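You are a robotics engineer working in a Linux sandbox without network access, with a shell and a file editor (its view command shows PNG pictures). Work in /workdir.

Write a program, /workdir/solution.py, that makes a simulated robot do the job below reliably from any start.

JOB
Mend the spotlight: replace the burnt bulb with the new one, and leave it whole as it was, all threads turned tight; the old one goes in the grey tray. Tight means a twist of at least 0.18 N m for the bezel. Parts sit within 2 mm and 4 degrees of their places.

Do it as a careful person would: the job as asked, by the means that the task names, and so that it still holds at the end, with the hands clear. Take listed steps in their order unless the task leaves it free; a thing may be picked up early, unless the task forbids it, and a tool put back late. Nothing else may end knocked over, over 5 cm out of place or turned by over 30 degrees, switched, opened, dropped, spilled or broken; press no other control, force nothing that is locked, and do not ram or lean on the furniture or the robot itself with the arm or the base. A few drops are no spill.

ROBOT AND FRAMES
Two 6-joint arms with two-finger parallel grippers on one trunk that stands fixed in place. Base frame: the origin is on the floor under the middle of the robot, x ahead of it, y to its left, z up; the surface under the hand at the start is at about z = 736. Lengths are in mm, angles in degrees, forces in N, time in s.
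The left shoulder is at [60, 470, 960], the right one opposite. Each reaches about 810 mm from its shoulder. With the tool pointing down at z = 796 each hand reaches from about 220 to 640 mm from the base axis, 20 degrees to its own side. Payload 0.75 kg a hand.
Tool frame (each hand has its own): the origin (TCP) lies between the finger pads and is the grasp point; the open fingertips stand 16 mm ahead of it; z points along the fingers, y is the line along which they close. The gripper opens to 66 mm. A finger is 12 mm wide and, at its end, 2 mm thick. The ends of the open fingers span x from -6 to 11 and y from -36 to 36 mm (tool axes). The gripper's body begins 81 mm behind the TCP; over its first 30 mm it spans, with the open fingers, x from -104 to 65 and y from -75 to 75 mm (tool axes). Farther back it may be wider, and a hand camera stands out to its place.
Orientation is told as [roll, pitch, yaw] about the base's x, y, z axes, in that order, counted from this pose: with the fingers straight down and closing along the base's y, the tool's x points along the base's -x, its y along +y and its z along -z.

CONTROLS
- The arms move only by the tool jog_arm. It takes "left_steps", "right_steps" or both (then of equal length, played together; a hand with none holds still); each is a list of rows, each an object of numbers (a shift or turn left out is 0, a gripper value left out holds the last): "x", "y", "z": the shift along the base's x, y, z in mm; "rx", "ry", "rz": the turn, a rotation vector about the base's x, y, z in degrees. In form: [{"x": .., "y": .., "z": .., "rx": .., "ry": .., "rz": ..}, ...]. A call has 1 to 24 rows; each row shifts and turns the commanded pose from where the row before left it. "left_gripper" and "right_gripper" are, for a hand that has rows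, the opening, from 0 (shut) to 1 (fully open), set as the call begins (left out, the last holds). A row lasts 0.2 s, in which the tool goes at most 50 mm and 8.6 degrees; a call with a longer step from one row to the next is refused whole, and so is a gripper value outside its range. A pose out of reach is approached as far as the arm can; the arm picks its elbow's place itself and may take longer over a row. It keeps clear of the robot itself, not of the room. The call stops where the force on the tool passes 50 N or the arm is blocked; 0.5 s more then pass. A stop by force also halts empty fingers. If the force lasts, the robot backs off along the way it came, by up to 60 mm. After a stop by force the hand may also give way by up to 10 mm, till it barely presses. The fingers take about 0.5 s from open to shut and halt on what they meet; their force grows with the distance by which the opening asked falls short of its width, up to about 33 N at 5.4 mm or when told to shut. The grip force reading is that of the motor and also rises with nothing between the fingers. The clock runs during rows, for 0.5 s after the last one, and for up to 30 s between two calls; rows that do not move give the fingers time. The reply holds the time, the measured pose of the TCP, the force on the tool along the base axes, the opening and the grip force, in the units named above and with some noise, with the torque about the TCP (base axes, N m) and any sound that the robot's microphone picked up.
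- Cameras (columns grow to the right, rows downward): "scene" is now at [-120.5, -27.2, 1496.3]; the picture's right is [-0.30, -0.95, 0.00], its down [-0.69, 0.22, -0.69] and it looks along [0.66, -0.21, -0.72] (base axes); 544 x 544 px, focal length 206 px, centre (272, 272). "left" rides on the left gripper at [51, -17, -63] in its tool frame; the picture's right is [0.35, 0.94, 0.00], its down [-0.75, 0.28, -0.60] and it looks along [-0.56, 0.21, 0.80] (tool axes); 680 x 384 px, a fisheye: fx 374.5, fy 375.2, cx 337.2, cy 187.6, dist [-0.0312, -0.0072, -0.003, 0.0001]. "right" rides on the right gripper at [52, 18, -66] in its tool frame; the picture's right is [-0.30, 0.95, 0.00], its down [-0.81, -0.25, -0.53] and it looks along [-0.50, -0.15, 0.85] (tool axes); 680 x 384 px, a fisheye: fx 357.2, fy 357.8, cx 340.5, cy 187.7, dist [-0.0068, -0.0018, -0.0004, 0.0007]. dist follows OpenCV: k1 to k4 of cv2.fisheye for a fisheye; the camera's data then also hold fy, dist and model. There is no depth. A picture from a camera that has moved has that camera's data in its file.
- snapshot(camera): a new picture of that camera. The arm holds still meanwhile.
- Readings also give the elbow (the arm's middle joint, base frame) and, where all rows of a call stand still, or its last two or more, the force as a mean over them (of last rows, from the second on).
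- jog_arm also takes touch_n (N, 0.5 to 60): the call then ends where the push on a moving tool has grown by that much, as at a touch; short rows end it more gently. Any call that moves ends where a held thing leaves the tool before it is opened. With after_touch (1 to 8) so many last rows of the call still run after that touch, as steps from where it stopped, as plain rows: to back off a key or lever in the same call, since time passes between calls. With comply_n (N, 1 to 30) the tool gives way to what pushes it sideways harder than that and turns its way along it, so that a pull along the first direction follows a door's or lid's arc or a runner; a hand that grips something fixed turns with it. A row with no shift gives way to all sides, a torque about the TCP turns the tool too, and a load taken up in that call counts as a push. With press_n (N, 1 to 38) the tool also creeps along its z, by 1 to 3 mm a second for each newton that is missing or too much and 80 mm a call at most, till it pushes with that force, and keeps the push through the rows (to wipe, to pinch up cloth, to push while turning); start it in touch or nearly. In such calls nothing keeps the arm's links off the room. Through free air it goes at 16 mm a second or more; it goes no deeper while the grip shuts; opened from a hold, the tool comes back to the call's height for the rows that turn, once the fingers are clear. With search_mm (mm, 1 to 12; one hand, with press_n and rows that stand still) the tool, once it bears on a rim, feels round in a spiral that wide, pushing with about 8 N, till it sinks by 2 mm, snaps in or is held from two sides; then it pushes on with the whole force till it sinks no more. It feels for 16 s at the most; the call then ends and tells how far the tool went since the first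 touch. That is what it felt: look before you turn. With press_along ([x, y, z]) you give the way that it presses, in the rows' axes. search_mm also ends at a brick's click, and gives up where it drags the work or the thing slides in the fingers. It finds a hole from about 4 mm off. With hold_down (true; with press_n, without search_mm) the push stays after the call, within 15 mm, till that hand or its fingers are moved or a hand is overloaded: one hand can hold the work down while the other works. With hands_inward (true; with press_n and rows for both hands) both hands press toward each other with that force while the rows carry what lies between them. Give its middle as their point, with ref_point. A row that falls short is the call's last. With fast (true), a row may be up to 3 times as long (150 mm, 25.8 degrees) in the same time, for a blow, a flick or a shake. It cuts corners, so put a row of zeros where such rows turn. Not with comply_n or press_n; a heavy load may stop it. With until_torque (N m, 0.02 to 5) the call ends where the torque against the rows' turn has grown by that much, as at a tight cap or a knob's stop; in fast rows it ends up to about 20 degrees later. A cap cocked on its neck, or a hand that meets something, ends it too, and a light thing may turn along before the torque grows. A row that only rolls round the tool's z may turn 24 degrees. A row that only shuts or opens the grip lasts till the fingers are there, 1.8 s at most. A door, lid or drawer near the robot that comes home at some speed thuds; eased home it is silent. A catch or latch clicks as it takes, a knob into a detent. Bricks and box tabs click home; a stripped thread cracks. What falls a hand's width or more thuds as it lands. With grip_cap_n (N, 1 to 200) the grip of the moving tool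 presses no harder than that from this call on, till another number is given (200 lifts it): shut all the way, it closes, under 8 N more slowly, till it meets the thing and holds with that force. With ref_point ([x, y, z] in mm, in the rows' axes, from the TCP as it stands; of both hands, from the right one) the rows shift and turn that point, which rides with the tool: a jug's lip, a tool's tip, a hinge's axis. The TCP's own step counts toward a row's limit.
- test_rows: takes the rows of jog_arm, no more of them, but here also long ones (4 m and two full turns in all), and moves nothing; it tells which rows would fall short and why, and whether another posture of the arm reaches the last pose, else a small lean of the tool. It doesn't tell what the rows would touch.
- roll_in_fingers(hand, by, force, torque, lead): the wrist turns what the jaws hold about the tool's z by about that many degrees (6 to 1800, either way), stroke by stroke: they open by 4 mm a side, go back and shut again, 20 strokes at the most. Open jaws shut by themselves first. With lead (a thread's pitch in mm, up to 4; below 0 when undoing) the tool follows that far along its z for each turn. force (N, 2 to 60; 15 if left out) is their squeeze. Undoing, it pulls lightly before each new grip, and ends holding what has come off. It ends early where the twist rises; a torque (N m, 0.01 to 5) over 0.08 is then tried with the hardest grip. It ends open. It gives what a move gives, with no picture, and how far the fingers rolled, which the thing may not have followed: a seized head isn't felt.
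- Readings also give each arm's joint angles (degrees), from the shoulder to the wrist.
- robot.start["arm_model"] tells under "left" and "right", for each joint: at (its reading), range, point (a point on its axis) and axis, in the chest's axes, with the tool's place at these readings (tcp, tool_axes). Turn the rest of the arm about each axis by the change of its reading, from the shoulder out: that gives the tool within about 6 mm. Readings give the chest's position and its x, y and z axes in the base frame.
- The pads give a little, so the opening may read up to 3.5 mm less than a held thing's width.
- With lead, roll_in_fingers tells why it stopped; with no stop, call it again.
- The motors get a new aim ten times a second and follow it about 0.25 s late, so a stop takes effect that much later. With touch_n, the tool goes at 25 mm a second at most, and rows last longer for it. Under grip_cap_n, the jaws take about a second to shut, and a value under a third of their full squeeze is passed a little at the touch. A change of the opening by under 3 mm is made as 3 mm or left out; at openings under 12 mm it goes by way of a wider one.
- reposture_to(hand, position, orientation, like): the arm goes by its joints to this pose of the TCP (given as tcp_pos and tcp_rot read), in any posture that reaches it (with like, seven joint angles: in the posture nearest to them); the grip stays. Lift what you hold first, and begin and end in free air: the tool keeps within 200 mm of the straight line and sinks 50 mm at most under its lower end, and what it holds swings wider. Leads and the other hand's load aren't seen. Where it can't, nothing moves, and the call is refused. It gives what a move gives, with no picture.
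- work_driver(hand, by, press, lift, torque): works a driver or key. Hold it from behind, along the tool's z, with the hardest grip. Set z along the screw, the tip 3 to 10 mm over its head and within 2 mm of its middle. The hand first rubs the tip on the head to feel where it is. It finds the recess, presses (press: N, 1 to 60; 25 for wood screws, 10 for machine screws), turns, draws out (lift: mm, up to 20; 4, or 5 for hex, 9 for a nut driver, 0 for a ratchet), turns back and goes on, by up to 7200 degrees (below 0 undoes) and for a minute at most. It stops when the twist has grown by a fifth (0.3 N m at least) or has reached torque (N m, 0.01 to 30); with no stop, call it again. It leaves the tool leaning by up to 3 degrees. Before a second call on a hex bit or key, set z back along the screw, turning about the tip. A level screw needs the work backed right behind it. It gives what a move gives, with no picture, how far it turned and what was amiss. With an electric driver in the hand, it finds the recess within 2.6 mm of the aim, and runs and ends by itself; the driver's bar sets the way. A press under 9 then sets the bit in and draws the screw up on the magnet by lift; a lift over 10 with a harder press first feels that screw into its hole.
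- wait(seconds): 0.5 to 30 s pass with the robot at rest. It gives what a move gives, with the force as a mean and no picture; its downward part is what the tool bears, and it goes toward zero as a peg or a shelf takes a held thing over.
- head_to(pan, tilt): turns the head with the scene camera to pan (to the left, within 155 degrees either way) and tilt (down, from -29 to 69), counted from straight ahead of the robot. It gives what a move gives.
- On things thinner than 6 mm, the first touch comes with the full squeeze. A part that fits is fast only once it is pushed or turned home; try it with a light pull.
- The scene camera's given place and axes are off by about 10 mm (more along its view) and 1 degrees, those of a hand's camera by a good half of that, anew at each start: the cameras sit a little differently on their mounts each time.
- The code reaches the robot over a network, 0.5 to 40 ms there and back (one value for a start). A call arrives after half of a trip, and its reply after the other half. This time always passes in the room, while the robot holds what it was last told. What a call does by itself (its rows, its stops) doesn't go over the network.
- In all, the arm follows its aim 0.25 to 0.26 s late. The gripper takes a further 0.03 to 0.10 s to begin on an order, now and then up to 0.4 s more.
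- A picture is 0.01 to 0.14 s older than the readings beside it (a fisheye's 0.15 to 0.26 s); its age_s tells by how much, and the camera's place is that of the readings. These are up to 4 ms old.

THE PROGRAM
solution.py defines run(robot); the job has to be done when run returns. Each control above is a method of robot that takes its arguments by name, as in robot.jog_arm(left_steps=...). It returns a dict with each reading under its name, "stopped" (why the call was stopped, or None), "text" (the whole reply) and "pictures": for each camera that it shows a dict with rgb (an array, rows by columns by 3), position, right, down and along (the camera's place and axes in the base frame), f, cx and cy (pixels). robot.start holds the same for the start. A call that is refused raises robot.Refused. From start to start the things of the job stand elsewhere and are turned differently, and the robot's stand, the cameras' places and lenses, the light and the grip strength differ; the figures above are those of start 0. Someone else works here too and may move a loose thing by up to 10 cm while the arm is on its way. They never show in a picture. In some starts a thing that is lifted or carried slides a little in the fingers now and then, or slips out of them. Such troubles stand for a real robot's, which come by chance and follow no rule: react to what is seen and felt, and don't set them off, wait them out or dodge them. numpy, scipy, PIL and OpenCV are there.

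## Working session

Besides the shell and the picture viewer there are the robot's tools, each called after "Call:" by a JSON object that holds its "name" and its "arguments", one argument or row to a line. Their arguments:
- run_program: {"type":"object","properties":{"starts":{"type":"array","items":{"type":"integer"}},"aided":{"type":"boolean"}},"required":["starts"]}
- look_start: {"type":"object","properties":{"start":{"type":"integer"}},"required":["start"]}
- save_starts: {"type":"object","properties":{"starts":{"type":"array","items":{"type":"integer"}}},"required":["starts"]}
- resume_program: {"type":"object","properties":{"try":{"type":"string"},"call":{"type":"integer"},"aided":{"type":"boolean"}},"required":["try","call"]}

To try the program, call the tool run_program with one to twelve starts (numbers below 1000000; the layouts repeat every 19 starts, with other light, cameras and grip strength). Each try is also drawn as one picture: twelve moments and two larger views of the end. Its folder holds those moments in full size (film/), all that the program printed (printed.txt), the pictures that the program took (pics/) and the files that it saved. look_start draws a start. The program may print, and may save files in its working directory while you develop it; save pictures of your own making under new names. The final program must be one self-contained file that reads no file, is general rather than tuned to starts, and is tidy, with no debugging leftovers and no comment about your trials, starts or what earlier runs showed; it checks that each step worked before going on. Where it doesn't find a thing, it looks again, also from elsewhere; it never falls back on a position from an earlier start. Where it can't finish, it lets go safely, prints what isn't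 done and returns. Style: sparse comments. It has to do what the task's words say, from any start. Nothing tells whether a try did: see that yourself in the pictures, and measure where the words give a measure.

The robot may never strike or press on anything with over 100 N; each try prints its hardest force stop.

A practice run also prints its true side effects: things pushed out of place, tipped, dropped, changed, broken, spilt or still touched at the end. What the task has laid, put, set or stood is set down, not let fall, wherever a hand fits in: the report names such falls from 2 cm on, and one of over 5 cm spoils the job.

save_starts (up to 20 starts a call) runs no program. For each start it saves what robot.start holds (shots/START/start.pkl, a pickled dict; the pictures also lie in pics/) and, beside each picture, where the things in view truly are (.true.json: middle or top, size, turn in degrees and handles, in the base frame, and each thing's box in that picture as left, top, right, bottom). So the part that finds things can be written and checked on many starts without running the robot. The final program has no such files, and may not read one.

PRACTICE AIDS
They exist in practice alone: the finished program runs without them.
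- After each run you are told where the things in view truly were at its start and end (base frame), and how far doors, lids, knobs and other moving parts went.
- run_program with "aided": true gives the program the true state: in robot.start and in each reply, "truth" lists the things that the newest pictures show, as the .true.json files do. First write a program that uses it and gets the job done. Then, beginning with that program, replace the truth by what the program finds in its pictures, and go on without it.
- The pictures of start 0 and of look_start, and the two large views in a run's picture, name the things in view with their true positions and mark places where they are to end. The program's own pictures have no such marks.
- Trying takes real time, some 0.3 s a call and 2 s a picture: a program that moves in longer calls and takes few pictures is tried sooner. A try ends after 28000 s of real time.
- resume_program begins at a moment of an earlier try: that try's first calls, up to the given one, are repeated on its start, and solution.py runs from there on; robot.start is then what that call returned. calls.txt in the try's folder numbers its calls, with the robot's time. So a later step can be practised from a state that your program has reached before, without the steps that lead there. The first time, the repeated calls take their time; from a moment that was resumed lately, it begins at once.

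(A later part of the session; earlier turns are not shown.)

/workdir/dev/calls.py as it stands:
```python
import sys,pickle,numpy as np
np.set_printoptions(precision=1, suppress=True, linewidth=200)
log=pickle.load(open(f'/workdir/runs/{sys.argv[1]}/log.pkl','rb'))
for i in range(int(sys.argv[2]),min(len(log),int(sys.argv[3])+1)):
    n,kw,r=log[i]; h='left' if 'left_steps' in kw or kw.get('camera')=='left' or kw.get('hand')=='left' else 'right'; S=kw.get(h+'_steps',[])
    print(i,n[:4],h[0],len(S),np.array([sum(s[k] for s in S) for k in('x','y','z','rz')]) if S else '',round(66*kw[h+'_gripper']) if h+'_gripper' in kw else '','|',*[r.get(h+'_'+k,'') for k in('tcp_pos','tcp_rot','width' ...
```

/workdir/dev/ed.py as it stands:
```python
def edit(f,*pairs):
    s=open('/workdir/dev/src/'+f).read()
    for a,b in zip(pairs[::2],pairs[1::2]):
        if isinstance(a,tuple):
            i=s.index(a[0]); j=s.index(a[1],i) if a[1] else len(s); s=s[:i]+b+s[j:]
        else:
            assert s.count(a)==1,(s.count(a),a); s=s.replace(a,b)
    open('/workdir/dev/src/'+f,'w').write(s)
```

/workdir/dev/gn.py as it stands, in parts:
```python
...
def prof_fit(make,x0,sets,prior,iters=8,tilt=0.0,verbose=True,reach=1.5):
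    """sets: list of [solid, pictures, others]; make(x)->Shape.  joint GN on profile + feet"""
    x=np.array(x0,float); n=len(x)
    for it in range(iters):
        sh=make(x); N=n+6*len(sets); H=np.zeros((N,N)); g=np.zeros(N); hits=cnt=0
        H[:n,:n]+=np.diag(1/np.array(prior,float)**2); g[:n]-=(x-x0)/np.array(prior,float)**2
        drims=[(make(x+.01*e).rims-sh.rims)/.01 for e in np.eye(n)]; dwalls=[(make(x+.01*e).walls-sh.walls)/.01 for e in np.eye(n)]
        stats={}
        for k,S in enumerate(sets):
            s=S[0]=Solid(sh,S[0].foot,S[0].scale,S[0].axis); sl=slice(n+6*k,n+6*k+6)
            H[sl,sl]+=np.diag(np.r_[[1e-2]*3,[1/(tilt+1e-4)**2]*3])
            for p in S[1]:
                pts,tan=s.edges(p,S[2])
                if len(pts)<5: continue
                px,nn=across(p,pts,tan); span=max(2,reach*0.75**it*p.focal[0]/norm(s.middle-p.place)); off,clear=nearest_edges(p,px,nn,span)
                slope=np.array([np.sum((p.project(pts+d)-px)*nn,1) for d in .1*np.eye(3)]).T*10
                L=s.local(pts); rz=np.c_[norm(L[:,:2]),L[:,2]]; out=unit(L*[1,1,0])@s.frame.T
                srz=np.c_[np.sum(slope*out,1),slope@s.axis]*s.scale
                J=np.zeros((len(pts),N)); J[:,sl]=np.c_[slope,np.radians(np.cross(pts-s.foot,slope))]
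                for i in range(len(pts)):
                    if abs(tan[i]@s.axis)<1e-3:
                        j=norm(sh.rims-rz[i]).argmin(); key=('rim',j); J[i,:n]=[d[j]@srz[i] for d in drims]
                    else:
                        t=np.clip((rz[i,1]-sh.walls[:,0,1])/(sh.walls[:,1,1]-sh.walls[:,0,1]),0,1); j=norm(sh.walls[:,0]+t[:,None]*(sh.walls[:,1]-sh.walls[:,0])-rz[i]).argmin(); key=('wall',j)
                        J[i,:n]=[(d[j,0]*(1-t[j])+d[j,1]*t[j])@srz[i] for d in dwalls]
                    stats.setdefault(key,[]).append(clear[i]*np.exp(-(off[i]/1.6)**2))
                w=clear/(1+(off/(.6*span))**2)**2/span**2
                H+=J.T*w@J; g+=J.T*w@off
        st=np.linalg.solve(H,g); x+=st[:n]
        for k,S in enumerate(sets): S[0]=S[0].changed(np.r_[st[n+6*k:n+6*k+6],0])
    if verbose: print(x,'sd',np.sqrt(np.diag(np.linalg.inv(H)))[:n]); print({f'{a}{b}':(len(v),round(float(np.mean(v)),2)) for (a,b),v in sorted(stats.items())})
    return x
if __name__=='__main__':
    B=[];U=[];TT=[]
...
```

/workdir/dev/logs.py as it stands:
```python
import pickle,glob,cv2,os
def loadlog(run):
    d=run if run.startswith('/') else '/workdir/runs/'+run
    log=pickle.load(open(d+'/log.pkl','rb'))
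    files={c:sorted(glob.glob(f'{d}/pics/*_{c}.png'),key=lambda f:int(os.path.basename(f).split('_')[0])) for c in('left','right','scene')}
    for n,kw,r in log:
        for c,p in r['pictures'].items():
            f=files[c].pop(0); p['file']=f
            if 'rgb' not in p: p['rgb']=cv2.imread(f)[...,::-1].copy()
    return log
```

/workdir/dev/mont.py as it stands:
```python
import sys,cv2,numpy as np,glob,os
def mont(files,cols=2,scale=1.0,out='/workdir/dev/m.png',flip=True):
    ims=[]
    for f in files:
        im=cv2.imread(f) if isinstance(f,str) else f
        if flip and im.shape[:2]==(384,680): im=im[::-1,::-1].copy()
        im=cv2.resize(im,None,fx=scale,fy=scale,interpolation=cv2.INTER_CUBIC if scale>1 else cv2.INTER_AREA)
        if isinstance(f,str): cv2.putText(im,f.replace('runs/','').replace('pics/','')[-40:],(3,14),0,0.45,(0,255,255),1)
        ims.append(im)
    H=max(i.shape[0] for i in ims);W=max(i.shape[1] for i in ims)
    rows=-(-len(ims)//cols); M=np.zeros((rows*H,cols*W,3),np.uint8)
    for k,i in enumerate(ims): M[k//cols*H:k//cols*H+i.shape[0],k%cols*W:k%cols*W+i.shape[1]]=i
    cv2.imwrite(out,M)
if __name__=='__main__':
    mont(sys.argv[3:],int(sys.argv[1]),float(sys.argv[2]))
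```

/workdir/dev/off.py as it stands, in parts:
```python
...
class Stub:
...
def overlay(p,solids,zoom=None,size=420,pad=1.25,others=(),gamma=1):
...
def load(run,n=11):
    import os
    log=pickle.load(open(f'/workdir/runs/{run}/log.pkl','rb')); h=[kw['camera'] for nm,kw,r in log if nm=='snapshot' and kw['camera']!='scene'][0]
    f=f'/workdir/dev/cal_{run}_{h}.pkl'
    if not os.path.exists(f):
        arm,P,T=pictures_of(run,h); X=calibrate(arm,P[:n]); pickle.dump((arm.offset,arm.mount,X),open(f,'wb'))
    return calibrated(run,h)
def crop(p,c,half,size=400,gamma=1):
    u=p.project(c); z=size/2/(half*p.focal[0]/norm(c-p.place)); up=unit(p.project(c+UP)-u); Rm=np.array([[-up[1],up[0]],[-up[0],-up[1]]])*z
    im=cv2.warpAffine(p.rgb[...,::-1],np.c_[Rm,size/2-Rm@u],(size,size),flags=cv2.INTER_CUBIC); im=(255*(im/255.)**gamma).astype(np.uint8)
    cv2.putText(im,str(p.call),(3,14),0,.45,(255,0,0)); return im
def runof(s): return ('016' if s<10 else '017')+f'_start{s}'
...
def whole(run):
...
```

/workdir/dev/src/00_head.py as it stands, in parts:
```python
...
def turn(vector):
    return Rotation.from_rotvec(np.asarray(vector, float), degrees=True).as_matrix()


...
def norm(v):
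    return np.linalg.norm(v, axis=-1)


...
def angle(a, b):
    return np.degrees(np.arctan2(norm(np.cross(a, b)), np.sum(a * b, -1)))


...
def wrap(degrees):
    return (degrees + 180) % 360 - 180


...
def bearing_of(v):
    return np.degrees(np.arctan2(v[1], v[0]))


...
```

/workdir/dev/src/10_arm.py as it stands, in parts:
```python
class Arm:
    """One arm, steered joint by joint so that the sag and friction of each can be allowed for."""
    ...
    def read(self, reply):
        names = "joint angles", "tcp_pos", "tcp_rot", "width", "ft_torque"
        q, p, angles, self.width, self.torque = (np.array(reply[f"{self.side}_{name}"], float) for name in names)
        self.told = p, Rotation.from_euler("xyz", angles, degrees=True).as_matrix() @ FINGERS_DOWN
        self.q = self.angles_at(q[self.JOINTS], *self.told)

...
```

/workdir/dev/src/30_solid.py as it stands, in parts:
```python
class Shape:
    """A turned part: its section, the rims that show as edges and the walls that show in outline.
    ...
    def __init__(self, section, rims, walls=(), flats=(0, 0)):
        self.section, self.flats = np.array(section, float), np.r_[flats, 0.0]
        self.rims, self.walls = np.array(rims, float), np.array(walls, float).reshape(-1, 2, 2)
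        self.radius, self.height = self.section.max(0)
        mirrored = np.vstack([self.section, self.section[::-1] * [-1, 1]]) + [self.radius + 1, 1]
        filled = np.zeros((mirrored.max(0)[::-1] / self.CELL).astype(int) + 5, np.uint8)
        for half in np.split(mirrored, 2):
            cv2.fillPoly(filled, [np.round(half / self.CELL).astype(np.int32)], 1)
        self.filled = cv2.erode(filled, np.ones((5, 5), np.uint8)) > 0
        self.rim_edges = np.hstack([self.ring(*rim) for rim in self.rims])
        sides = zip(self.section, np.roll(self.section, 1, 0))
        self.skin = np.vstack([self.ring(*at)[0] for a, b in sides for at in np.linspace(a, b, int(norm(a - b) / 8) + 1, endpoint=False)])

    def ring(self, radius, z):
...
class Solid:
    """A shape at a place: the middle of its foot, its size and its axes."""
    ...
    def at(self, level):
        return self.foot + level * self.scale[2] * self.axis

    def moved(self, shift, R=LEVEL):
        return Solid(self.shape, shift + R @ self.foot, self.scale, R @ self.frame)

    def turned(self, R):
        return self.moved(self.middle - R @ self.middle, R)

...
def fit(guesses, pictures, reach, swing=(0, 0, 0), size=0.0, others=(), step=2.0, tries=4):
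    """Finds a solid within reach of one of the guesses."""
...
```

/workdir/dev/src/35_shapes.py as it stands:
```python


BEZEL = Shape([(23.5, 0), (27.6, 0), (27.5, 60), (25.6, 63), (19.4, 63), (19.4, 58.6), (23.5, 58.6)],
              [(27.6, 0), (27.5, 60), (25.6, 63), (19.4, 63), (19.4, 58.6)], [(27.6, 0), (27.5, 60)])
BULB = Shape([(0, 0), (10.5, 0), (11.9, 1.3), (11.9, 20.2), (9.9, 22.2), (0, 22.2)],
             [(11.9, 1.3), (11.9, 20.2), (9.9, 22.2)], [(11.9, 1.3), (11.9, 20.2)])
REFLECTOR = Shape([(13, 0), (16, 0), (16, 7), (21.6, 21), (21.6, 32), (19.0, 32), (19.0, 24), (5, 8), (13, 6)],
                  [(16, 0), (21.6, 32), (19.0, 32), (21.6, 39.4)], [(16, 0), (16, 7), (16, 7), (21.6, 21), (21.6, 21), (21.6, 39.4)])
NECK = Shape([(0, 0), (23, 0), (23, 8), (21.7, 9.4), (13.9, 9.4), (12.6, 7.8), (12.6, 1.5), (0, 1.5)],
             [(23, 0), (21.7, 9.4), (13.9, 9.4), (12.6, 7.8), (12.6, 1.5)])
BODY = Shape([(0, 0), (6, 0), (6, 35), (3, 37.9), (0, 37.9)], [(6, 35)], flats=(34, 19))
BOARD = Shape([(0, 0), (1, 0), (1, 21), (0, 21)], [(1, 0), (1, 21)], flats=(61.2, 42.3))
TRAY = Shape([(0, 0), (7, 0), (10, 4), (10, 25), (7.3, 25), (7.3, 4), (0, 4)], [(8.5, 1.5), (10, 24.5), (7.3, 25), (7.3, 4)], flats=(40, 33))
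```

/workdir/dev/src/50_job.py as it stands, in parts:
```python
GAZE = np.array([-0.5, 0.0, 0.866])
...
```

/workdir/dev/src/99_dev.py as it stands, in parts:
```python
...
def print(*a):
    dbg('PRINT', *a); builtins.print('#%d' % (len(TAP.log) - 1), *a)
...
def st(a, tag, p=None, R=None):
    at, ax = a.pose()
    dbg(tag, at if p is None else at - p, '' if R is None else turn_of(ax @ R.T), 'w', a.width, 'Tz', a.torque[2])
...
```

```bash
cd /workdir/dev && ls ../runs/024_start4/pics | head -4; cat > t11.py <<'E'
from off import *
A,P,S=whole('024_start4'); ims=[]
cs=sorted(P)[2:]; print(cs)
neck=Solid(NECK,*S['fixed'][2])
for c in cs:
    p=P[c]; t=np.array([464,-252,767.])
    if angle(p.tool@GAZE,t-p.place)<angle(p.tool@GAZE,neck.foot-p.place): ims.append(crop(p,t,36,330))
    else: ims.append(crop(p,neck.at(5),32,330,gamma=.5))
mont(ims,5)
E
python3 t11.py
```

```text
328_left.json
328_left.png
329_right.json
329_right.pngTraceback (most recent call last):
  File "/workdir/dev/t11.py", line 2, in <module>
    A,P,S=whole('024_start4'); ims=[]
          ~~~~~^^^^^^^^^^^^^^
  File "/workdir/dev/off.py", line 63, in whole
    S=pickle.load(open(f'/workdir/runs/{run}/state.pkl','rb')); log=loadlog(run); A={h:Arm(Stub(log[0][2]),h) for h in('left','right')}; P={}; T={}
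                                                                                       ~~~^^^^^^^^^^^^^^^^^^^
  File "/workdir/dev/src/10_arm.py", line 25, in __init__
    place, axes = Picture(robot.start["pictures"][side]).told
                          ~~~~~~~~~~~~~~~~~~~~~~~^^^^^^
KeyError: 'left'
```

View /workdir/dev/m.png

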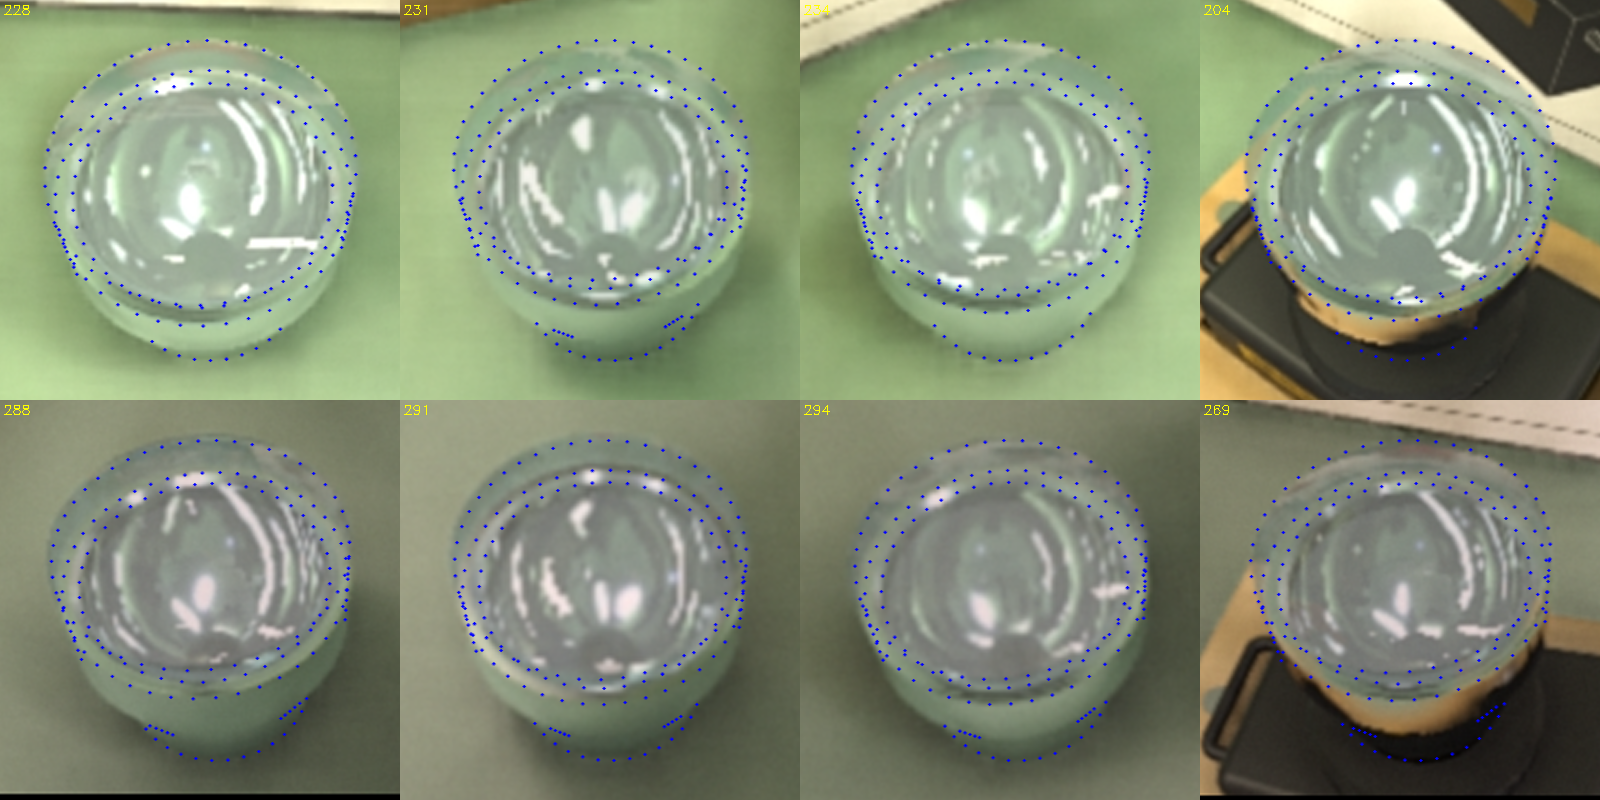

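```bash
cd /workdir/dev && sed -i "s|log=loadlog(run); A={h:Arm(Stub(log\[0\]\[2\]),h) for h in('left','right')}; P={}; T={}|log=loadlog(run); start=log[0][2] if 'left' in log[0][2]['pictures'] else {**log[0][2],'pictures':{**log[1][2]['pictures'],**log[2][2]['pictures']}}; A={h:Arm(Stub(start),h) for h in('left','right')}; P={}; T={}|" off.py && python3 t11.py
```

```text
[6, 10, 14, 18, 22, 26, 30, 34, 38, 43, 47, 51, 55, 59, 63, 67, 71]
```

View /workdir/dev/m.png

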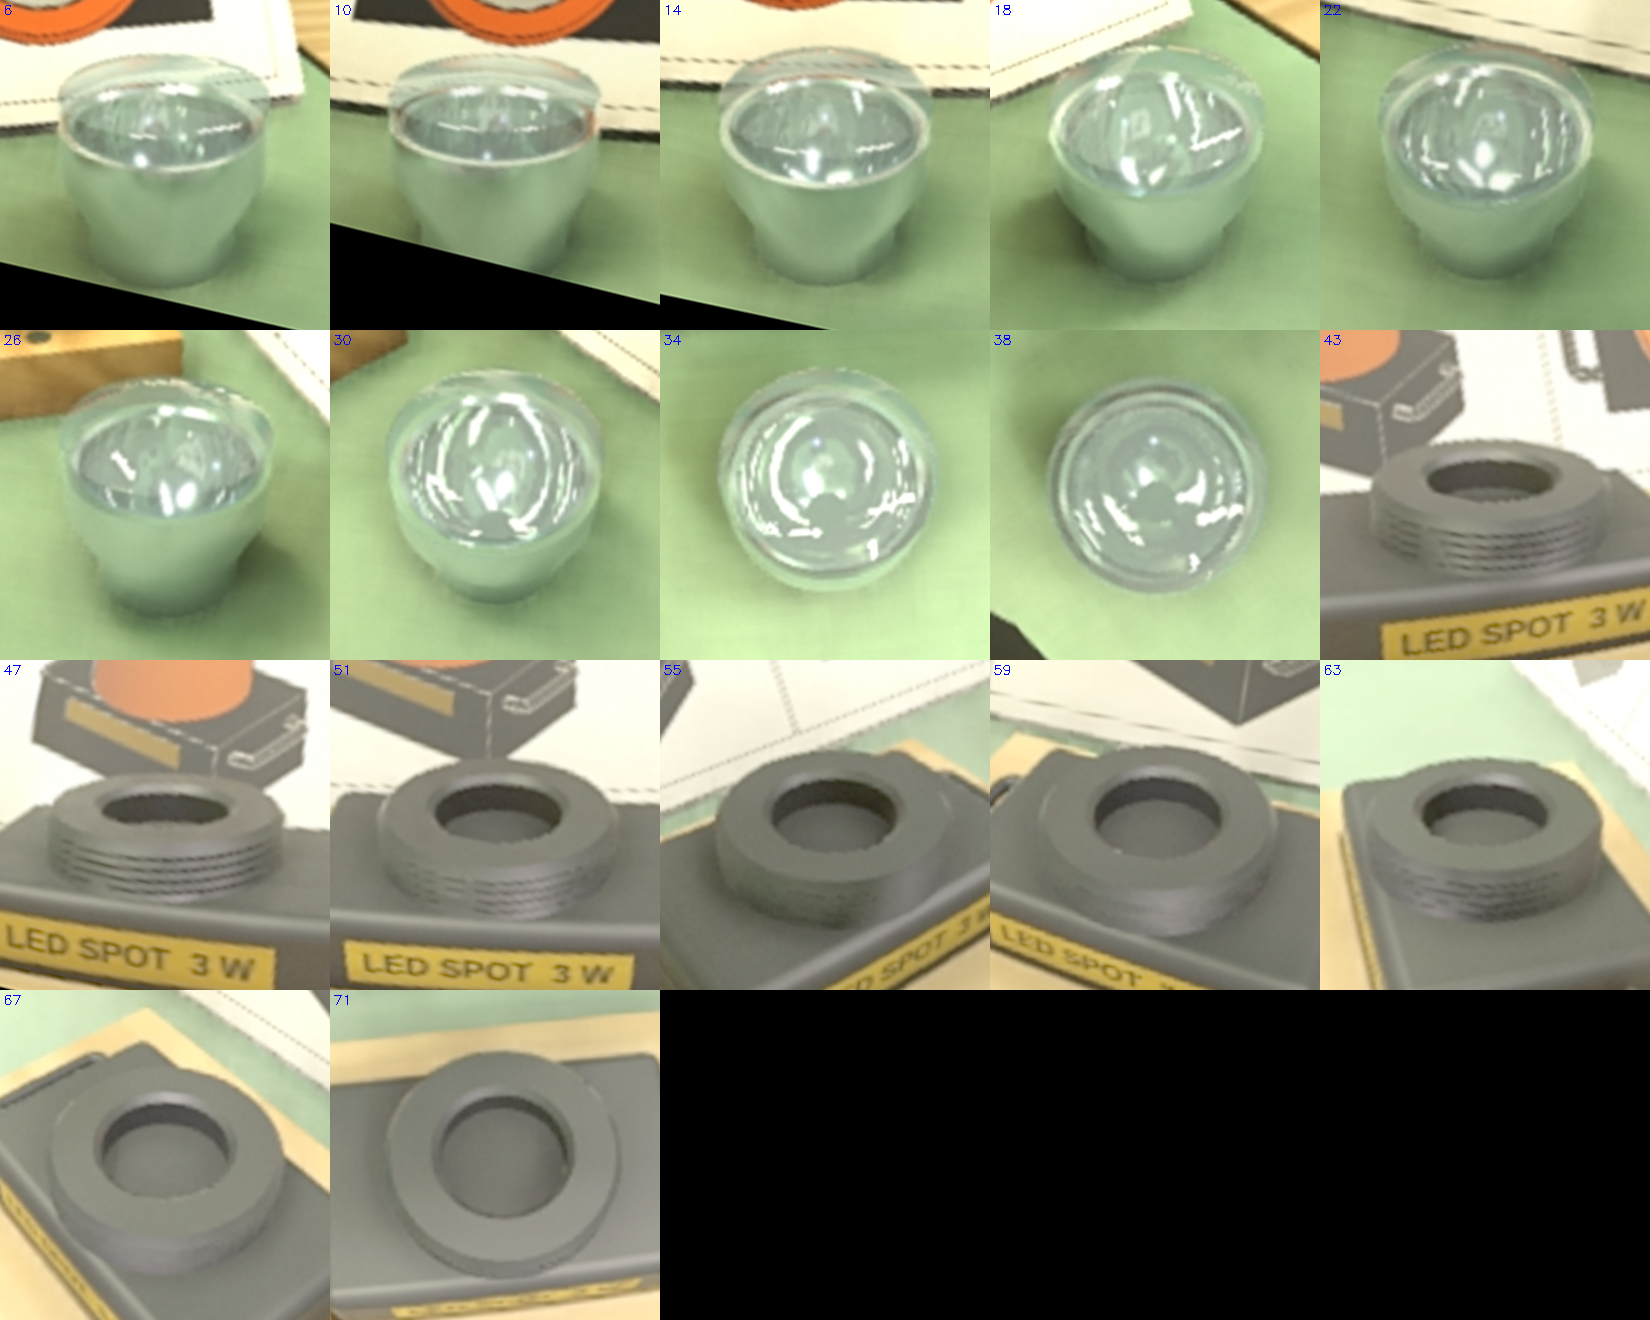

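```bash
cd /workdir/dev && python3 - <<'E'
s=open('gn.py').read(); s=s[:s.index("if __name__")]
s=s.replace("S[0].scale,S[0].axis)","S[0].scale,S[0].frame)").replace("slope@s.axis]*s.scale","slope@s.axis]*s.scale[0]").replace("np.cross(pts-s.foot,slope)","np.cross(pts-s.middle,slope)").replace("S[0]=S[0].changed(np.r_[st[n+6*k:n+6*k+6],0])","S[0]=S[0].moved(st[n+6*k:n+6*k+3]).turned(turn(st[n+6*k+3:n+6*k+6]))")
open('gn.py','w').write(s)
E
cat > t12.py <<'E'
from gn import *
A,P,S=whole('024_start4'); k=S['fixed'][2][1]
R=[[Solid(REFLECTOR,[464,-252,746],k),[P[c] for c in(6,10,14,18,22,26,30,34,38)],()]]
N=[[Solid(NECK,*S['fixed'][2]),[P[c] for c in(43,47,51,55,59,63,67,71)],()]]
for run,cs,ns in(('019_start4',(228,231,234,237,333),(285,288)),('019_start13',(288,291,294,300,412),(341,344))):
    A,P,S=whole(run); f=[f for f in S['fits'] if f[0]==cs[2]][0]
    R.append([Solid(REFLECTOR,*f[3:6]),[P[c] for c in cs],()]); N.append([Solid(NECK,*S['fixed'][2]),[P[c] for c in ns],()])
for s in R+N: s[0]=fit([s[0]],s[1],(4,4,4)); print(s[0].foot,s[0].match)
def refl(x):
    r0,z1,r2,z2,r3,h,r4,r5,z5,r6,z6=x
    return Shape([(13,0),(r0,0),(r0,z1),(r2,z2),(r3,h),(r4,h),(r4,24),(r6,z6),(13,6)],[(r0,0),(r2,z2),(r3,h),(r4,h),(r5,z5),(r6,z6)],[(r0,0),(r0,z1),(r0,z1),(r2,z2),(r2,z2),(r5,z5)])
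x=prof_fit(refl,[16,7,21.4,21,21.6,32,19,21.6,39.4,4,9],R,[1.5]*11,reach=2)
print([s[0].foot for s in R])
def neck(x):
    r0,z0,r1,r2,r3,z3,z4=x
    return Shape([(0,0),(r0,0),(r0,z0),(r1,9.4),(r2,9.4),(r3,z3),(r3,z4),(0,z4)],[(r0,z0),(r1,9.4),(r2,9.4),(r3,z3),(r3,z4),(r0,0)],[(r0,0),(r0,z0)])
prof_fit(neck,[23,8,21.7,13.9,12.6,7.8,1.5],N,[1.5]*7,reach=1)
print([s[0].foot for s in N])
mont([overlay(R[0][1][i],R[0][0],size=380) for i in(0,3,6,7)]+[overlay(N[0][1][i],N[0][0],size=380,gamma=.5) for i in(0,4,6,7)],4)
E
python3 t12.py
```

```text
[ 464.24 -252.03  745.37] 0.5296198750650402
[ 463.97 -252.46  746.16] 0.5321437068067432
[360.24  56.73 729.78] 0.5267801818590075
[ 473.61 -118.5   784.54] 0.60559553643015
[ 473.28 -118.56  784.07] 0.6779197261060592
[480.86 -54.22 765.58] 0.5836011052302903
[16.04  8.03 21.75 20.6  22.02 31.99 18.64 21.98 39.58  4.67  8.71] sd [0.15 0.63 0.08 0.42 0.05 0.33 0.05 0.05 0.33 0.13 0.43]
{'rim0': (242, 0.48), 'rim1': (396, 0.57), 'rim2': (849, 0.61), 'rim3': (757, 0.57), 'rim4': (845, 0.56), 'rim5': (245, 0.42), 'wall0': (28, 0.53), 'wall1': (80, 0.69), 'wall2': (245, 0.67)}
[array([ 464.3 , -252.13,  745.31]), array([ 464.31, -252.39,  745.37]), array([360.31,  56.95, 730.02])]
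[23.21  7.59 21.52 13.73 12.26  8.01  1.58] sd [0.06 0.11 0.06 0.07 0.06 0.1  0.15]
{'rim0': (486, 0.47), 'rim1': (540, 0.65), 'rim2': (396, 0.67), 'rim3': (358, 0.77), 'rim4': (171, 0.71), 'rim5': (276, 0.49), 'wall0': (72, 0.38)}
[array([ 473.58, -118.46,  784.6 ]), array([ 473.16, -118.62,  784.45]), array([480.93, -54.08, 765.65])]
```

View /workdir/dev/m.png

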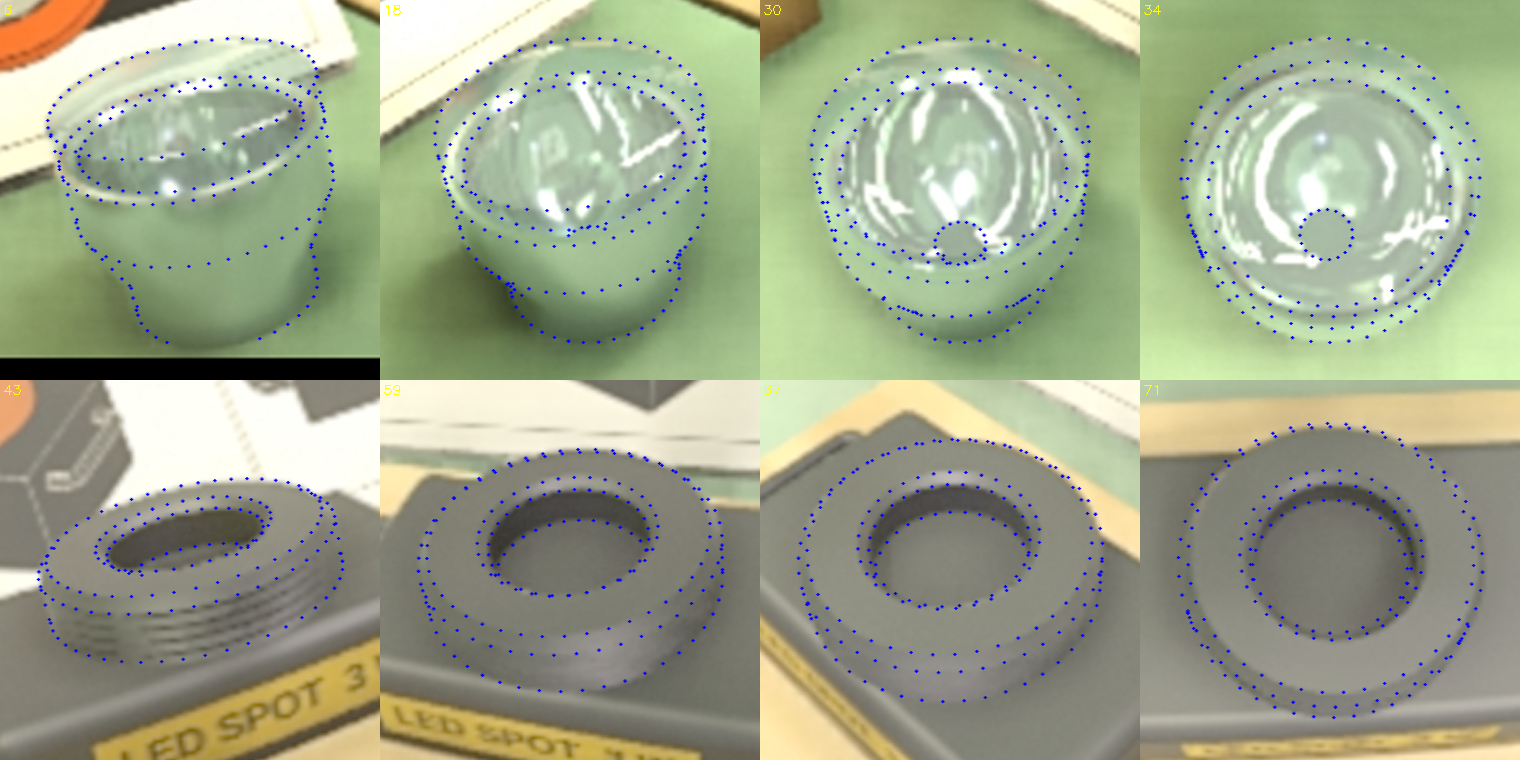

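```bash
cd /workdir/dev && grep -E "^ +\[" ../runs/019_start4/dbg.txt | cut -c1-330 | tail -8; python3 calls.py 019_start4 481 487 bezel | cut -c1-220; python3 - <<'E'
from ed import edit
edit('35_shapes.py',('REFLECTOR =','BODY ='),'''REFLECTOR = Shape([(13, 0), (16, 0), (16, 8), (21.8, 20.6), (21.9, 32), (18.7, 32), (18.7, 24), (4.7, 8.7), (13, 6)],
                  [(16, 0), (21.8, 20.6), (21.9, 32), (18.7, 32), (21.9, 39.6), (4.7, 8.7)],
                  [(16, 0), (16, 8), (16, 8), (21.8, 20.6), (21.8, 20.6), (21.9, 39.6)])
NECK = Shape([(0, 0), (23.2, 0), (23.2, 7.6), (21.5, 9.4), (13.7, 9.4), (12.3, 8), (12.3, 1.5), (0, 1.5)],
             [(23.2, 0), (21.5, 9.4), (13.7, 9.4), (12.3, 8), (12.3, 1.5)])
''')
edit('30_solid.py','self.radius, self.height = self.section.max(0)','self.radius, self.height = np.vstack([self.section, self.rims]).max(0)',
'self.skin = np.vstack([self.ring(*at)[0] for a, b in sides for at in np.linspace(a, b, int(norm(a - b) / 8) + 1, endpoint=False)])',
'''profile = np.vstack([np.linspace(a, b, int(norm(a - b) / 8) + 1, endpoint=False) for a, b in sides] + [self.rims])
        self.skin = np.vstack([self.ring(*at)[0] for at in np.unique(profile, axis=0)])''')
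E
cat > t13.py <<'E'
from off import *
from scipy.spatial import cKDTree
def one(s):
    A=[pickle.load(open(f'/workdir/dev/cal_{runof(s)}_{h}.pkl','rb'))[2]-pickle.load(open(f'/workdir/dev/bez_{s}_{h}.pkl','rb'))[0] for h in('left','right')]
    F=[pickle.load(open(f'/workdir/dev/bez_{s}_{h}.pkl','rb'))[0] for h in('left','right')]
    log=pickle.load(open(f'/workdir/runs/{runof(s)}/log.pkl','rb')); t=[t for n,kw,r in log for t in r.get('truth') or [] if t['name']=='bezel'][0]
    e=[wrap(bearing_of(f-[60,y,0])-bearing_of(np.array(t['centre'])-[60,y,0])) for f,y in zip(F,(470,-470))]
    tree=cKDTree(A[0]); ys=np.arange(-6,6.01,.1); sc=np.array([np.exp(-(tree.query(A[1]@turn([0,0,y]).T)[0]/3)**2).sum() for y in ys])
    print(s,len(A[0]),len(A[1]),round(ys[sc.argmax()],1),'true',round(e[0]-e[1],1),round(sc.max()),round(np.median(sc)))
for s in range(19): one(s)
E
python3 t13.py
```

```text
481 jog_ r 24 [ -1.   -0.9 -12.7 -44.1]  | [460.2, -110.3, 844.2] [4.2, -1.9, 77.3] 52.5 [5.7, 4.2, 6.8] 0.06  [('bezel', [461.0, -106.0, 814.0], 0)]
482 jog_ r 24 [  0.1  -0.    0.1 -43.9]  | [459.8, -109.8, 844.2] [4.3, 1.7, 37.9] 52.5 [-5.8, -5.4, 4.5] 1.09  [('bezel', [460.0, -105.0, 814.0], 0)]
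483 jog_ r 1 [-0.  -0.  -0.  -1.2]  | [459.7, -109.7, 844.1] [4.0, 1.7, 37.8] 52.5 [-17.8, -15.6, -0.1] 1.36  [('bezel', [460.0, -105.0, 814.0], 0)]
484 jog_ r 1 [ 0.3  1.9 11.8  5.9]  | [459.3, -109.5, 846.5] [3.7, 2.0, 38.2] 52.5 [-9.4, -7.4, -3.3] 0.01  [('bezel', [460.0, -105.0, 816.0], 1)]
485 jog_ r 3 [0. 0. 0. 0.] 66 | [459.5, -109.8, 846.5] [3.6, 1.9, 38.2] 65.7 [-11.1, -9.4, -2.9] -0.06  [('bezel', [460.0, -106.0, 814.0], 0)]
486 jog_ r 1 [-0.3 -0.2  2.4  0.4]  | [460.3, -111.1, 848.7] [3.1, 2.2, 38.1] 65.7 [-11.1, -10.1, -2.2] -0.01  [('bezel', [460.0, -106.0, 814.0], 0)]
487 jog_ r 3 [0. 0. 0. 0.] 66 | [460.4, -111.2, 848.9] [3.0, 2.2, 38.2] 65.7 [-11.4, -10.5, -3.4] -0.03  [('bezel', [460.0, -106.0, 814.0], 0)]
0 355 259 0.8 true 1.5 99 30
1 258 335 1.9 true 2.2 82 27
2 282 138 -1.1 true -1.0 53 14
3 302 274 0.8 true 0.4 99 27
4 240 334 0.7 true 1.1 67 21
5 344 311 -0.9 true -0.6 104 36
6 293 271 1.0 true 1.8 100 27
7 240 220 1.0 true -0.6 25 16
8 313 271 -0.7 true 0.2 85 30
9 241 201 0.7 true 1.0 49 16
10 288 214 1.2 true 1.6 52 16
11 229 196 -0.5 true -0.0 42 16
12 282 211 0.3 true -0.1 72 26
13 247 261 0.2 true 0.4 76 27
14 275 210 -1.0 true -0.0 71 26
15 266 262 0.8 true 1.0 73 23
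16 143 131 -1.4 true -1.9 20 11
17 227 210 0.5 true 1.0 51 27
18 154 199 0.8 true 0.7 18 10
```

```bash
cd /workdir/dev && python3 - <<'E'
from joints import *
for run in ('019_start0','019_start4','019_start13'):
    log=pickle.load(open(f'/workdir/runs/{run}/log.pkl','rb')); [p.update(rgb=np.zeros((8,8,3))) for p in log[0][2]['pictures'].values()]
    for h in('left','right'):
        a=Arm(Stub(log[0][2]),h); print(h,np.cross(a.tool[0]-a.points[5],a.axes[5])@a.tool[1],angle(a.axes[5],a.tool[1][:,2]),a.axes[0],a.limits.ravel())
print(log[0][2]['arm_model']['left'])
E
cat ../runs/019_start*/printed.txt | grep cpu
```

```text
left [ 0.07 -0.04 -0.  ] 179.95396091658213 [ 0.  0. -1.] [-175.  175. -104.   70.    2.  178. -175.  175. -105.  126. -175.  175.]
right [-0.01  0.11  0.  ] 0.048209924057247486 [0. 0. 1.] [-175.  175. -104.   70.    2.  178. -175.  175. -105.  126. -175.  175.]
left [-0.04 -0.08  0.  ] 179.95389870171067 [ 0.  0. -1.] [-175.  175. -104.   70.    2.  178. -175.  175. -105.  126. -175.  175.]
right [-0.05  0.05  0.  ] 0.046035529489437864 [0. 0. 1.] [-175.  175. -104.   70.    2.  178. -175.  175. -105.  126. -175.  175.]
left [-0.03 -0.09  0.  ] 179.95421880447634 [ 0.  0. -1.] [-175.  175. -104.   70.    2.  178. -175.  175. -105.  126. -175.  175.]
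right [ 0.04  0.11 -0.  ] 0.04596499798018067 [0. 0. 1.] [-175.  175. -104.   70.    2.  178. -175.  175. -105.  126. -175.  175.]
{'at': [60.87, 20.66, 0.0, 59.17, -0.03, 100.95, 60.82], 'range': [[-175.0, 175.0], [-104.0, 70.0], [0.0, 0.0], [2.0, 178.0], [-175.0, 175.0], [-105.0, 126.0], [-175.0, 175.0]], 'point': [[60.0, 470.0, -48.0], [60.0, 470.0, 0.0], [60.0, 470.0, 0.0], [138.7, 328.9, 259.7], [234.5, 156.9, 295.0], [282.4, 70.9, 312.6], [281.8, 72.2, 207.9]], 'axis': [[0.0, 0.0, -1.0], [0.8735, 0.4869, 0.0], [0.0, 0.0, 0.0], [0.8735, 0.4869, 0.0], [-0.4792, 0.8598, -0.1765], [0.8734, 0.4869, 0.0005], [0.0062, -0.0123, 0.9999]], 'slides': [False, False, False, False, False, False, False], 'tcp': [281.3, 73.4, 112.9], 'tool_axes': [[-1.0, -0.0002, 0.0054], [-0.0001, 0.9999, 0.0123], [-0.0054, 0.0123, -0.9999]]}
cpu 22 real 288 []
cpu 32 real 594 []
cpu 35 real 767 ['#494 END bezel level [-0.6 -0.4  0.2] 0.2']
```

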